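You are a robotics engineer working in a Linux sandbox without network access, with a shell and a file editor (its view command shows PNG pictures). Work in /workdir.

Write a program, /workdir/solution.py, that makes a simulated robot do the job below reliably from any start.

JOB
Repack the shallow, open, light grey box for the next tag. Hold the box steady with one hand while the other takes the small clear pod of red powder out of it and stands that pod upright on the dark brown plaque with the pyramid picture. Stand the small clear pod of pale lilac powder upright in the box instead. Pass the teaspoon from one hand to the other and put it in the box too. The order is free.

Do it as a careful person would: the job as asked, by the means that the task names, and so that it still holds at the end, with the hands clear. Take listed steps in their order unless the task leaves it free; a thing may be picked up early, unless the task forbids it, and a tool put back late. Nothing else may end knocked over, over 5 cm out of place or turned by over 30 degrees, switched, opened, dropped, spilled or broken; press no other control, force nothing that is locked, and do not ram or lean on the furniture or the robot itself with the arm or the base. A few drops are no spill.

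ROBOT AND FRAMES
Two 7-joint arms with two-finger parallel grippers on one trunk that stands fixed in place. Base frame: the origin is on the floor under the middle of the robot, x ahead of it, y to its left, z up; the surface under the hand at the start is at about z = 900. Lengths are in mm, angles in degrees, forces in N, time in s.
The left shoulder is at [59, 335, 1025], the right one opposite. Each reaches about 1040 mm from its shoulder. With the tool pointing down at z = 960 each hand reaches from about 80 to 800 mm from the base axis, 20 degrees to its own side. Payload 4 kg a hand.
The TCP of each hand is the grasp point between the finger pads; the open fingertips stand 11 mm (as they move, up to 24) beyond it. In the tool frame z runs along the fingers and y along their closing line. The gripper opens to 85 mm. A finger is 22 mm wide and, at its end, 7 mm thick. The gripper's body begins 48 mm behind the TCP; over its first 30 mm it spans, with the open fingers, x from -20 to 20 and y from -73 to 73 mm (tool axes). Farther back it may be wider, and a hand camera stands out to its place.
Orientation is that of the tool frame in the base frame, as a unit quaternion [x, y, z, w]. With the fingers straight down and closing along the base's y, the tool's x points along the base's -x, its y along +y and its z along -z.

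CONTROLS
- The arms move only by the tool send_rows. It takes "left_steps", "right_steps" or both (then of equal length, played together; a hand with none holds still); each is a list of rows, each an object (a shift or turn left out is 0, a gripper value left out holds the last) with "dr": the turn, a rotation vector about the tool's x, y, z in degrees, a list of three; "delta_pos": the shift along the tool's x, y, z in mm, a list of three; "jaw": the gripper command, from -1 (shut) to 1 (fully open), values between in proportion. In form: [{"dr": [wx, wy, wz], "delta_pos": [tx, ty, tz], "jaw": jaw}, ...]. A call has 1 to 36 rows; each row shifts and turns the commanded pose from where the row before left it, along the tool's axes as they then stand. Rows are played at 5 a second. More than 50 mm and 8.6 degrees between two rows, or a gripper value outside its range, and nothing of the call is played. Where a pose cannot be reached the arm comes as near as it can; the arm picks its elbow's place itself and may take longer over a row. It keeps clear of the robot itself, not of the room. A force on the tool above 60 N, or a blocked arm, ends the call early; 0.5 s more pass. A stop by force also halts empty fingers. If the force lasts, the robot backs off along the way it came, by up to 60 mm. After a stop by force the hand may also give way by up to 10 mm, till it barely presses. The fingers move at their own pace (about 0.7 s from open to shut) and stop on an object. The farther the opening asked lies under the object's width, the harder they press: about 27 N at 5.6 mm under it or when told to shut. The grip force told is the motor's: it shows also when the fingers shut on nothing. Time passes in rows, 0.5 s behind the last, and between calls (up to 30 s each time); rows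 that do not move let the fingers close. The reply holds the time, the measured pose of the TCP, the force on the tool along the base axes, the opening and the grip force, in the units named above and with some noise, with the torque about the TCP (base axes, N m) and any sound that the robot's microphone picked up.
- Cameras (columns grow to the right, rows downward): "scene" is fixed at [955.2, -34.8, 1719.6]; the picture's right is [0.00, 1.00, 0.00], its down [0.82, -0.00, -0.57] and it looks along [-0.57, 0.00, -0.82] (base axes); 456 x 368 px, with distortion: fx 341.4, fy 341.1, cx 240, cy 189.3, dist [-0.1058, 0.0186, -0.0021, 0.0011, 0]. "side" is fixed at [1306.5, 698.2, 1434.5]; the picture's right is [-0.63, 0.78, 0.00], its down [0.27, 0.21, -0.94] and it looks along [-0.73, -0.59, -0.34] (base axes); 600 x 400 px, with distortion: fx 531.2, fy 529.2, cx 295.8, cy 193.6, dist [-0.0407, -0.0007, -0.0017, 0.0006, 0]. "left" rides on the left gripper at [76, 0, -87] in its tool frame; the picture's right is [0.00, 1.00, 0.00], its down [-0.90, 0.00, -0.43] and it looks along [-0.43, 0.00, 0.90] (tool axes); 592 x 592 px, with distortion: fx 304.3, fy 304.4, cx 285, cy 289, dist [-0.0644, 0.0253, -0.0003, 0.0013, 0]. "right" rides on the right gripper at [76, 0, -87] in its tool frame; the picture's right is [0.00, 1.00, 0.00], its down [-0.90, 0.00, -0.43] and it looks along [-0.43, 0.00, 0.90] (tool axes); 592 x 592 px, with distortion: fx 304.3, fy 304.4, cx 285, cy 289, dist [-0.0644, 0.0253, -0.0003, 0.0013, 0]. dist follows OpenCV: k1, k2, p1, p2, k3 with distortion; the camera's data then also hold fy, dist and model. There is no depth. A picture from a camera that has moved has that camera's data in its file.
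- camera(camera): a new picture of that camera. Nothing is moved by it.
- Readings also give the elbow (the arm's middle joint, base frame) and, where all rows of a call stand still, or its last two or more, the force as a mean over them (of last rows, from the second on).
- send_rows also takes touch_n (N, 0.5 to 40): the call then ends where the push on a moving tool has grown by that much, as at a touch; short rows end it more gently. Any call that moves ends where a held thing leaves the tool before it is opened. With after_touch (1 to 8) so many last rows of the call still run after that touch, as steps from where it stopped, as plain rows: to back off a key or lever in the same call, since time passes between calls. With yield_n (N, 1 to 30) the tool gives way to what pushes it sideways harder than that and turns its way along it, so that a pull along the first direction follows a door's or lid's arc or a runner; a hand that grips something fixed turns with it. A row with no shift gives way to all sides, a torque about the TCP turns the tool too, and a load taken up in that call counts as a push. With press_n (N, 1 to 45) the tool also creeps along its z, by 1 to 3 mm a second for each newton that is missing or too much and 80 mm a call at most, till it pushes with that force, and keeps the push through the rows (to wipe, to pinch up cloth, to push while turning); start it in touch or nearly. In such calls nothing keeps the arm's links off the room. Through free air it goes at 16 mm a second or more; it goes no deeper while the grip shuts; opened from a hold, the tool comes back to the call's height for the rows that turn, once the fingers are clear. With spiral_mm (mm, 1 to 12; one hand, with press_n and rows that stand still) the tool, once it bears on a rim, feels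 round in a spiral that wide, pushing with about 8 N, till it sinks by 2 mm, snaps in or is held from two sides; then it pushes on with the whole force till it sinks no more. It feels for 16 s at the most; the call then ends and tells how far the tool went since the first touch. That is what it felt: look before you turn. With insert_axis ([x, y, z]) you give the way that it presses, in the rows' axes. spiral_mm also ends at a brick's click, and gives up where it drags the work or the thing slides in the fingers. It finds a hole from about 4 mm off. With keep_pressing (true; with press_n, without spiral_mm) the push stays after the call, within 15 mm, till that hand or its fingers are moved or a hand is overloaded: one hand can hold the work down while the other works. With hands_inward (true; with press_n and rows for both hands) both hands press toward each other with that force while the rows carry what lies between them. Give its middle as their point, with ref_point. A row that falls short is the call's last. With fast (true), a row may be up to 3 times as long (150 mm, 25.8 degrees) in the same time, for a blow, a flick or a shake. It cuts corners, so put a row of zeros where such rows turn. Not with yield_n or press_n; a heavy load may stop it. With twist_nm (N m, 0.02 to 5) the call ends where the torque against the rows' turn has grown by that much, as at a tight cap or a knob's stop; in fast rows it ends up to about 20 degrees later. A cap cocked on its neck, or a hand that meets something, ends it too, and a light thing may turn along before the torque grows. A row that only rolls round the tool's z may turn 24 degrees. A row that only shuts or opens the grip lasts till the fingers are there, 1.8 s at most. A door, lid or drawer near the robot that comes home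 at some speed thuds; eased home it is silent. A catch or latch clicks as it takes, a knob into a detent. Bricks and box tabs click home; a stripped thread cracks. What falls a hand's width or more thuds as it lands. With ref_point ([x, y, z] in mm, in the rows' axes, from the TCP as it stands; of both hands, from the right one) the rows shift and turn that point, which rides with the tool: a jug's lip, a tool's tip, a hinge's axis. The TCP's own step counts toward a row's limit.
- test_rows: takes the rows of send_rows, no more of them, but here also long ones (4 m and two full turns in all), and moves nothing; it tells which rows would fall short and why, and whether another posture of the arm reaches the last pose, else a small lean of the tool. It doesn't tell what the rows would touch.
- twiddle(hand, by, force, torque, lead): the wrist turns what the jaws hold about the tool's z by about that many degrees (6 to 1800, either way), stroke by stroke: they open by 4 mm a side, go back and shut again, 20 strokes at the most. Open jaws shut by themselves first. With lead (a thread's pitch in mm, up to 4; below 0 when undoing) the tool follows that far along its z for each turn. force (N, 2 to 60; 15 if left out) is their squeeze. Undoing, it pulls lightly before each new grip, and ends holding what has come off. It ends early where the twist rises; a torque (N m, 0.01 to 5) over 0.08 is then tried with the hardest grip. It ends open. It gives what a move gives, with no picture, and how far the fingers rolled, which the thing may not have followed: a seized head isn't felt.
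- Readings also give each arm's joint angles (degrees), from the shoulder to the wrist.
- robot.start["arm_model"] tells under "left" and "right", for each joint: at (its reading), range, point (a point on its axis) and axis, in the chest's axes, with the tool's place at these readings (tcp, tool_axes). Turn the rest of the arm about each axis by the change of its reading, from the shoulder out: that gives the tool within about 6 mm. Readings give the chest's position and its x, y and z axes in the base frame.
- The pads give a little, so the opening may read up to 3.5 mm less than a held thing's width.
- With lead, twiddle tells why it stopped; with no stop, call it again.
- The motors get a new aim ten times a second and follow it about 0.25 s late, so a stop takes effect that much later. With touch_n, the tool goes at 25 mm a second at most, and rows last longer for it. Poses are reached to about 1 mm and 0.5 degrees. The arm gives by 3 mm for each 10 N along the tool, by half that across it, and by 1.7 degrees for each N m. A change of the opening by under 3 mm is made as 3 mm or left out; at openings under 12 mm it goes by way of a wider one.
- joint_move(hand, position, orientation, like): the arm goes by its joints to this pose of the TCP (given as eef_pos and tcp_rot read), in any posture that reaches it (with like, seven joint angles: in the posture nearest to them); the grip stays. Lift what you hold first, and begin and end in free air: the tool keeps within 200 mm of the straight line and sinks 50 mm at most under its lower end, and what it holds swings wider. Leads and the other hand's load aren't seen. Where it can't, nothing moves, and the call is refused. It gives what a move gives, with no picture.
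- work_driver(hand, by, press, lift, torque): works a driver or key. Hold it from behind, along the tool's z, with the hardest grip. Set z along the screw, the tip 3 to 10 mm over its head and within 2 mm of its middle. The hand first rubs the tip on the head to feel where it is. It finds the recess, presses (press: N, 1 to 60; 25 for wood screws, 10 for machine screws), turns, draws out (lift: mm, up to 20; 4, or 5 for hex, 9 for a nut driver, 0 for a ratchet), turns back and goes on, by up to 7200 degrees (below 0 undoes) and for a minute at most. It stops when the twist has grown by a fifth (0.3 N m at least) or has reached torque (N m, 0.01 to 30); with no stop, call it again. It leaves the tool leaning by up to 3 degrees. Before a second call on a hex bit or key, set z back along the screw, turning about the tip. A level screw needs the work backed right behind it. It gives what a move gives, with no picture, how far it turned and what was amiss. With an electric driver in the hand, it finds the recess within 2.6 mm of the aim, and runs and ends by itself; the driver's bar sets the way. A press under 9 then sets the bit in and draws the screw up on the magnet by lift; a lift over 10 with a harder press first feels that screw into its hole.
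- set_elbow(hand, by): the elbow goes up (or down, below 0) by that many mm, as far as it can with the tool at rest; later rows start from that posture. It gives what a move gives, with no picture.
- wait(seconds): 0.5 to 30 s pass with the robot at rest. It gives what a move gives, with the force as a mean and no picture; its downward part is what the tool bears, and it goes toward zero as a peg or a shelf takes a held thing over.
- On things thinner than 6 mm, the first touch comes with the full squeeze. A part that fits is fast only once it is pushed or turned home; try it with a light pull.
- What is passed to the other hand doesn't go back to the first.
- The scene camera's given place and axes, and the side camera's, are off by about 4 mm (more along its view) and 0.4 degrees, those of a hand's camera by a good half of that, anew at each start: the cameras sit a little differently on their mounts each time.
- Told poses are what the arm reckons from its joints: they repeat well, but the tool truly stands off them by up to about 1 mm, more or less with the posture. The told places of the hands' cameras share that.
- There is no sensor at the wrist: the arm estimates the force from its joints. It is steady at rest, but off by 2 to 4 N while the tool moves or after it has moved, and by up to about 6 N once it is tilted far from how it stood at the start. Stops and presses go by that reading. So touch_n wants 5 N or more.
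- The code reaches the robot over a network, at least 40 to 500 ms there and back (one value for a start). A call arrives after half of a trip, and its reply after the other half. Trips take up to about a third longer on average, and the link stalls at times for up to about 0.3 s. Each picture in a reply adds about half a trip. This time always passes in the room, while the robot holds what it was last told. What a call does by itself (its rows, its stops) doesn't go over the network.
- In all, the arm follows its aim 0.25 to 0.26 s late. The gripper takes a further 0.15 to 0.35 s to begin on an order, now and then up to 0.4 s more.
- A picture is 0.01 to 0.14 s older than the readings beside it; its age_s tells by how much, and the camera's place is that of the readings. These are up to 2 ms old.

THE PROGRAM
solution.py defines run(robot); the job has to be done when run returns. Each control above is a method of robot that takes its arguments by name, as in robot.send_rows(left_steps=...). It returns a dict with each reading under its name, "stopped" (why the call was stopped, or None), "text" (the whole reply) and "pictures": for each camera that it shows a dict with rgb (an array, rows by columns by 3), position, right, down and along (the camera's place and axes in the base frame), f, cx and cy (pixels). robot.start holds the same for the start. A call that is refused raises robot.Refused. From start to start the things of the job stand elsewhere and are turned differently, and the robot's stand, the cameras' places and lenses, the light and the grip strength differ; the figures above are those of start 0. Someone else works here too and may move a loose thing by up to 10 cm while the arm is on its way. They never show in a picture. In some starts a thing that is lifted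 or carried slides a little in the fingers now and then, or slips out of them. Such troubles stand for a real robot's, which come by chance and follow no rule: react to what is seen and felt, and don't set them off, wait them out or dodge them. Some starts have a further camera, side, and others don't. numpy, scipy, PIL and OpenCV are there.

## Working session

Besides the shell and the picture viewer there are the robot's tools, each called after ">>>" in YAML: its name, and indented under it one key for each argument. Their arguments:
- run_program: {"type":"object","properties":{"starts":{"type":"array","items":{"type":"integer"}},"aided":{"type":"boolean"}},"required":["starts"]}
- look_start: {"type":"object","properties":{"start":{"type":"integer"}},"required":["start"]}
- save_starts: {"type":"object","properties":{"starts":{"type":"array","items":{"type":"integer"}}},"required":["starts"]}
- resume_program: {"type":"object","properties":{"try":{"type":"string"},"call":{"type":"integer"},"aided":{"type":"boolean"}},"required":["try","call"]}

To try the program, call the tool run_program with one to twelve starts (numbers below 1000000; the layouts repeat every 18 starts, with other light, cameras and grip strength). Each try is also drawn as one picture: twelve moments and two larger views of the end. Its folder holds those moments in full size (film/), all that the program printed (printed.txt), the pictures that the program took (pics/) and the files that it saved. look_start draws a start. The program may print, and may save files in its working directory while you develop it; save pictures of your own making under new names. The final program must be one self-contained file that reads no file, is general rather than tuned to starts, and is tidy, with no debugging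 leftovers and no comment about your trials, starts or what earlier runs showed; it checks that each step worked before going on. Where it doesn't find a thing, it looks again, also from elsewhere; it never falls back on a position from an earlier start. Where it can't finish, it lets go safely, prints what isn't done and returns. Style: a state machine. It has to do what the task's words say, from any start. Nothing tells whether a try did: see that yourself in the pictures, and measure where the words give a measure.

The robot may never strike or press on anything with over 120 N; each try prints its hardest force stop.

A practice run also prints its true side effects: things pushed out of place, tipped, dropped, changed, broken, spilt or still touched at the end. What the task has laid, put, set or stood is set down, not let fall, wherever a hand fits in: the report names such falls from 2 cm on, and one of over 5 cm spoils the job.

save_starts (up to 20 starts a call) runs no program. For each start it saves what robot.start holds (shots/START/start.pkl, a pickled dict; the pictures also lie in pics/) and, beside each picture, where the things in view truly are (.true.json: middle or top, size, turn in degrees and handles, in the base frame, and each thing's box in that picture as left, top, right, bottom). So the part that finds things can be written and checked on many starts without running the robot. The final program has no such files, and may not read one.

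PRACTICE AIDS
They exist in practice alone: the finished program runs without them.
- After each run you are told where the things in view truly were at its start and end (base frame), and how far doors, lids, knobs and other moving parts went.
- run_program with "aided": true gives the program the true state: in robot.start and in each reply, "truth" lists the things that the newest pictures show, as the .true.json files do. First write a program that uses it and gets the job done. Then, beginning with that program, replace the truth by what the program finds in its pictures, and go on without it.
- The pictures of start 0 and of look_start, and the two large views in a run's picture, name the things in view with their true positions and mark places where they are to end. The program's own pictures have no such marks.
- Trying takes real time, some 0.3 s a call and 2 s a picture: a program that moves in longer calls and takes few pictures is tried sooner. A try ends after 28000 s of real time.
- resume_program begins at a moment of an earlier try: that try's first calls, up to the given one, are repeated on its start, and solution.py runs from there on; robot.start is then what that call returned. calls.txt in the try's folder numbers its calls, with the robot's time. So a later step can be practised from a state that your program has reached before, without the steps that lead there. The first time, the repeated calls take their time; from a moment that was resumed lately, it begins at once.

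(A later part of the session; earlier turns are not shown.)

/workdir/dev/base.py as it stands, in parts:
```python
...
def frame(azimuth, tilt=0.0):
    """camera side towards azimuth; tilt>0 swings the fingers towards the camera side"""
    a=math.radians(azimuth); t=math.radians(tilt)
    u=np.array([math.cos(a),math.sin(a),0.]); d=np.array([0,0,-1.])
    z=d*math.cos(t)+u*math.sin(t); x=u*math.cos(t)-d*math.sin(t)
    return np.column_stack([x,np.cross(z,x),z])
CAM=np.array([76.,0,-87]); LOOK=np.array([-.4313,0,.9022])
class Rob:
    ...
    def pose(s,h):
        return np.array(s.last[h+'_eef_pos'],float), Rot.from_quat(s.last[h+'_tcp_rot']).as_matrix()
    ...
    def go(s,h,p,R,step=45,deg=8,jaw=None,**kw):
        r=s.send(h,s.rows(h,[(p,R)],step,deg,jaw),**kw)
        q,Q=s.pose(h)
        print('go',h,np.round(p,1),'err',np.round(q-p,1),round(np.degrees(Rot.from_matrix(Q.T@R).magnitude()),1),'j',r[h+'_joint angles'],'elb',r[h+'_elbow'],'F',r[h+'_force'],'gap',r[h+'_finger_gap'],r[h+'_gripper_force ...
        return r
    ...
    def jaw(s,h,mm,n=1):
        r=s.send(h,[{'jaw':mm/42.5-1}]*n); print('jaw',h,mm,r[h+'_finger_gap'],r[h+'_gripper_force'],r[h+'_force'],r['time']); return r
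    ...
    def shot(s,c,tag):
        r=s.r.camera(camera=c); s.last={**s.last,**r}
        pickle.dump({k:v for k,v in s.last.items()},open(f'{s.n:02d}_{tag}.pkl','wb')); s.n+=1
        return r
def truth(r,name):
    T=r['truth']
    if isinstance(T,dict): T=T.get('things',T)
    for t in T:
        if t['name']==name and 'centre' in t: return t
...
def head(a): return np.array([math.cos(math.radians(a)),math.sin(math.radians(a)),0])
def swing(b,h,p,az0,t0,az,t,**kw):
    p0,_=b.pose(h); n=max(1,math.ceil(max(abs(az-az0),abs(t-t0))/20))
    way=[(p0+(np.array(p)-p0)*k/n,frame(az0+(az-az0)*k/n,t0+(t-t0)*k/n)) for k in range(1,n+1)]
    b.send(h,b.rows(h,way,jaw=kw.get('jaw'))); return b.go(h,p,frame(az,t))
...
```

View /workdir/pics/m.png

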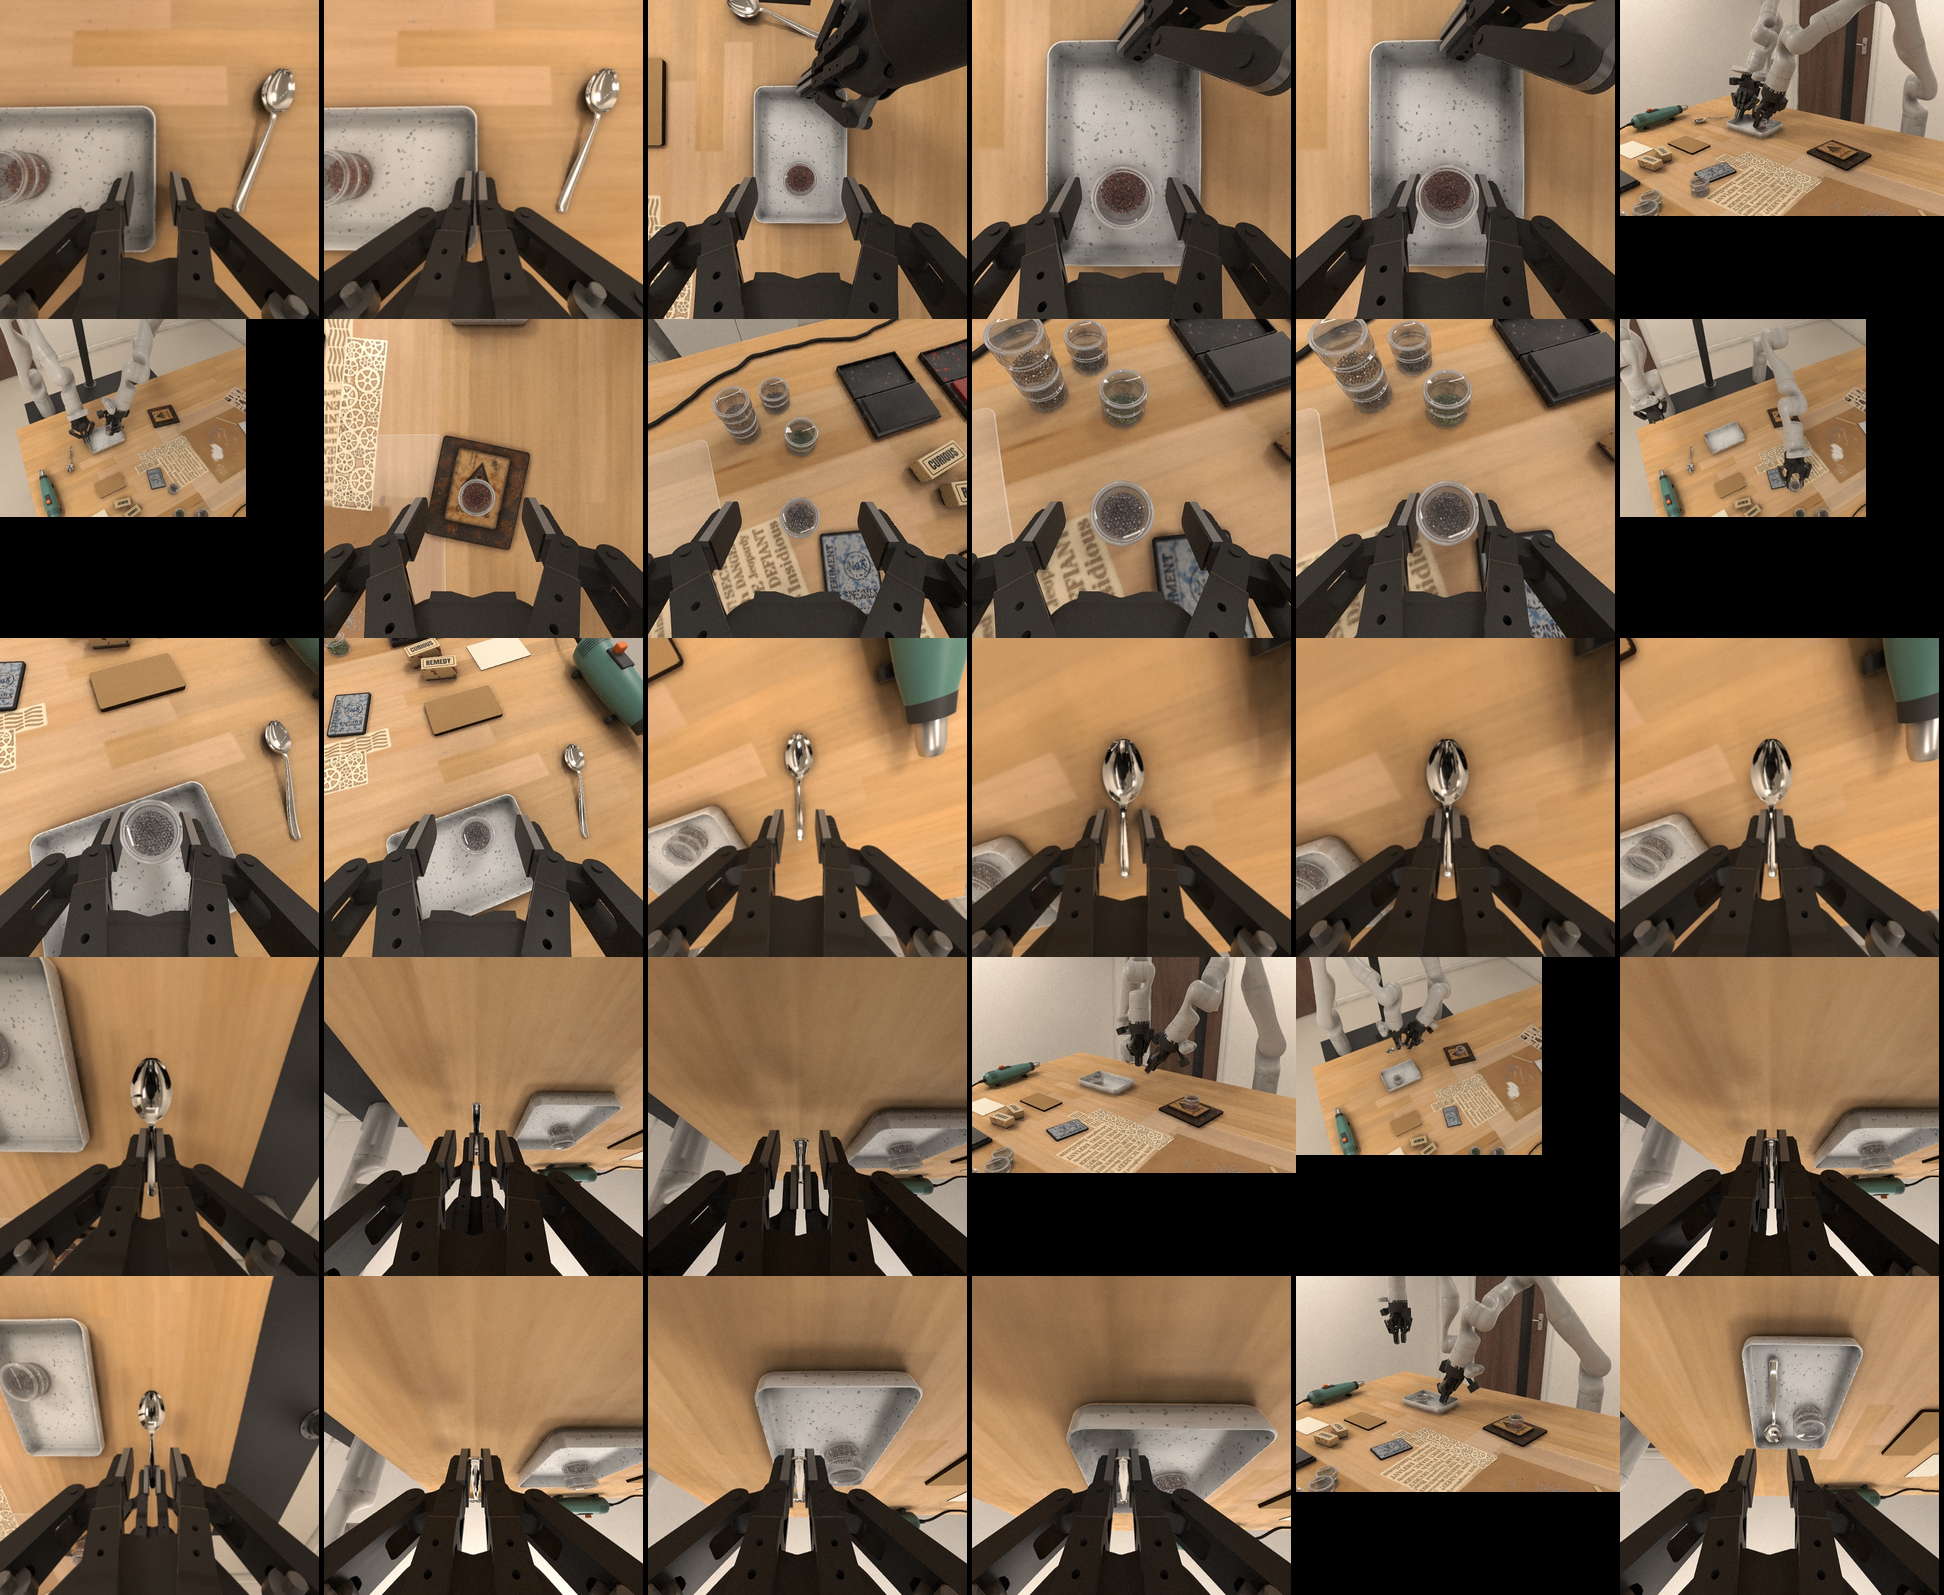

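```bash
cd /workdir; df -h . | tail -1; cat > dev/e3.py <<'E'
def run(robot):
    b=Rob(robot); known={}
    names=('powder tray','red powder jar','lilac powder jar','rust plaque','teaspoon')
    def upd(r,tag):
        for n in names:
            t=truth(r,n)
            if t:
                o=known.get(n)
                if o is None or np.abs(np.array(o['centre'])-t['centre']).max()>1.5 or o['tilt']!=t['tilt']: print('   T',tag,n,t['centre'],t['yaw'],t['tilt'])
                known[n]=t
    def look(c,tag):
        r=b.shot(c,tag); upd(r,tag)
    def C(n): return np.array(known[n]['centre'])
    def J(mm): return mm/42.5-1
    def off(R,p,dist):   # TCP so that p is seen 12 deg above the picture's middle
        v=Rot.from_rotvec(R[:,1]*math.radians(12)).apply(R@LOOK); return np.array(p)-v*dist-R@CAM
    upd(robot.start,'start')
    if 'lilac powder jar' not in known: known['lilac powder jar']={'centre':C('powder tray')+[365,152,3],'tilt':0}
    q=Rot.from_matrix(frame(0,25)).as_quat().tolist()
    b.last=robot.joint_move(hand='left',position=[330,230,1170],orientation=q,like=[15,-10,0,105,0,60,0])
    b.last=robot.joint_move(hand='right',position=[330,-230,1170],orientation=q,like=[-15,-10,0,105,0,60,0])
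    look('left','survey'); look('right','survey'); look('scene','survey')
    R=frame(0,15); b.go('left',off(R,C('rust plaque'),240),R); look('left','plaque')
    b.go('left',[400,300,1100],frame(0,15))
    b.go('right',off(R,C('powder tray'),240),R); look('right','tray')
    R=frame(0,30); tray=C('powder tray'); P=np.array([tray[0]-15,tray[1]-84.5,907+24.5*.866+5.5])
    b.go('right',P+[0,0,50],R,jaw=J(30)); look('right','prehold')
    tray=C('powder tray'); P=np.array([tray[0]-15,tray[1]-84.5,907+24.5*.866+5.5])
    b.go('right',P+[0,0,30],R)
    b.go('right',P,R,touch_n=6); b.jaw('right',0); look('right','hold')
    R=frame(-90,25)
    def pod(c,z): return np.array([c[0],c[1],z+22])+R[:,2]*(12-22.6)
    swing(b,'left',pod(C('red powder jar'),904)+[0,0,70],0,15,-90,25,jaw=J(64)); look('left','red')
    G=pod(C('red powder jar'),904); b.go('left',G+[0,0,40],R)
    b.go('left',G,R,touch_n=6); look('left','redat'); b.jaw('left',0)
    b.go('left',G+[0,0,30],R,step=15); look('left','redup')
    D=pod(C('rust plaque'),914)
    b.go('left',D+[0,0,20],R,step=25); look('left','redover')
    r=b.go('left',D-[0,0,6],R,step=2,touch_n=5)
    b.jaw('left',70); p,_=b.pose('left'); b.go('left',p+[0,0,90],R); look('left','reddone')
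    b.jaw('right',30); b.go('right',P+[0,0,80],frame(0,30)); b.go('right',[400,-350,1100],frame(0,0))
    R=frame(-20,42)
    swing(b,'left',[650,120,1100],-90,25,-20,42,jaw=1); look('left','lilfar')
    b.go('left',pod(C('lilac powder jar'),900)+[0,0,70],R); look('left','lil')
    G=pod(C('lilac powder jar'),900); b.go('left',G+[0,0,40],R)
    b.go('left',G,R,touch_n=6); look('left','lilat'); b.jaw('left',0)
    b.go('left',G+[0,0,32],R,step=15); look('left','lilup')
    D=pod(C('powder tray')+[22,-20,0],904)
    b.go('left',D+[0,0,28],R,step=25); look('left','lilover')
    r=b.go('left',D-[0,0,6],R,step=2,touch_n=5)
    b.jaw('left',60); p,_=b.pose('left'); b.go('left',p+[0,0,90],R); look('left','lildone')
    swing(b,'left',[420,200,1100],-20,42,90,-20,jaw=J(30))
    az=known['teaspoon']['yaw']; R=frame(az,0)
    swing(b,'right',off(R,C('teaspoon'),220),0,0,az,0,jaw=J(85)); look('right','sp')
    def G_():
        G=C('teaspoon')+head(known['teaspoon']['yaw'])*6; G[2]=902+24.8; return G
    az=known['teaspoon']['yaw']; R=frame(az,0)
    b.go('right',G_()+[0,0,50],R,jaw=J(26)); look('right','spover')
    az=known['teaspoon']['yaw']; R=frame(az,0); G=G_()
    b.go('right',G+[0,0,40],R)
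    b.go('right',G,R,touch_n=6); look('right','spat'); b.jaw('right',0)
    b.go('right',G+[0,0,40],R,step=15); look('right','spup')
    tray=C('powder tray'); H=np.array([tray[0]-130,-60,970.])
    swing(b,'right',H,az,0,-90,0); look('right','sppass')
    R=frame(90,-34); S=H+[0,52,0]; S[2]=H[2]-26.8+1.5
    G=S+R[:,2]*(12-24.8)
    b.go('left',G-R[:,2]*60,R); look('left','pass')
    b.go('left',G,R,step=10,touch_n=6)
    b.jaw('left',0); 
    b.jaw('right',30); b.go('right',H+[0,-20,60],frame(-90,0),jaw=1); look('right','passed'); b.go('right',[400,-350,1100],frame(-90,0))
    R=frame(90,-25); tray=C('powder tray'); D=np.array([tray[0]-27,tray[1]+48,904+24.8*.906+4.6])
    b.go('left',D+[0,0,35],R,step=25); look('left','spin')
    b.go('left',D-[0,0,4],R,step=2,touch_n=5)
    b.jaw('left',24); p,_=b.pose('left'); b.go('left',p+[0,0,100],R)
    R=frame(0,15); swing(b,'left',off(R,C('powder tray'),240),90,-25,0,15,jaw=1); look('left','end')
E
cat dev/base.py dev/e3.py > solution.py
```

```text
/dev/vda        252G  1.5G   80G   2% /
```

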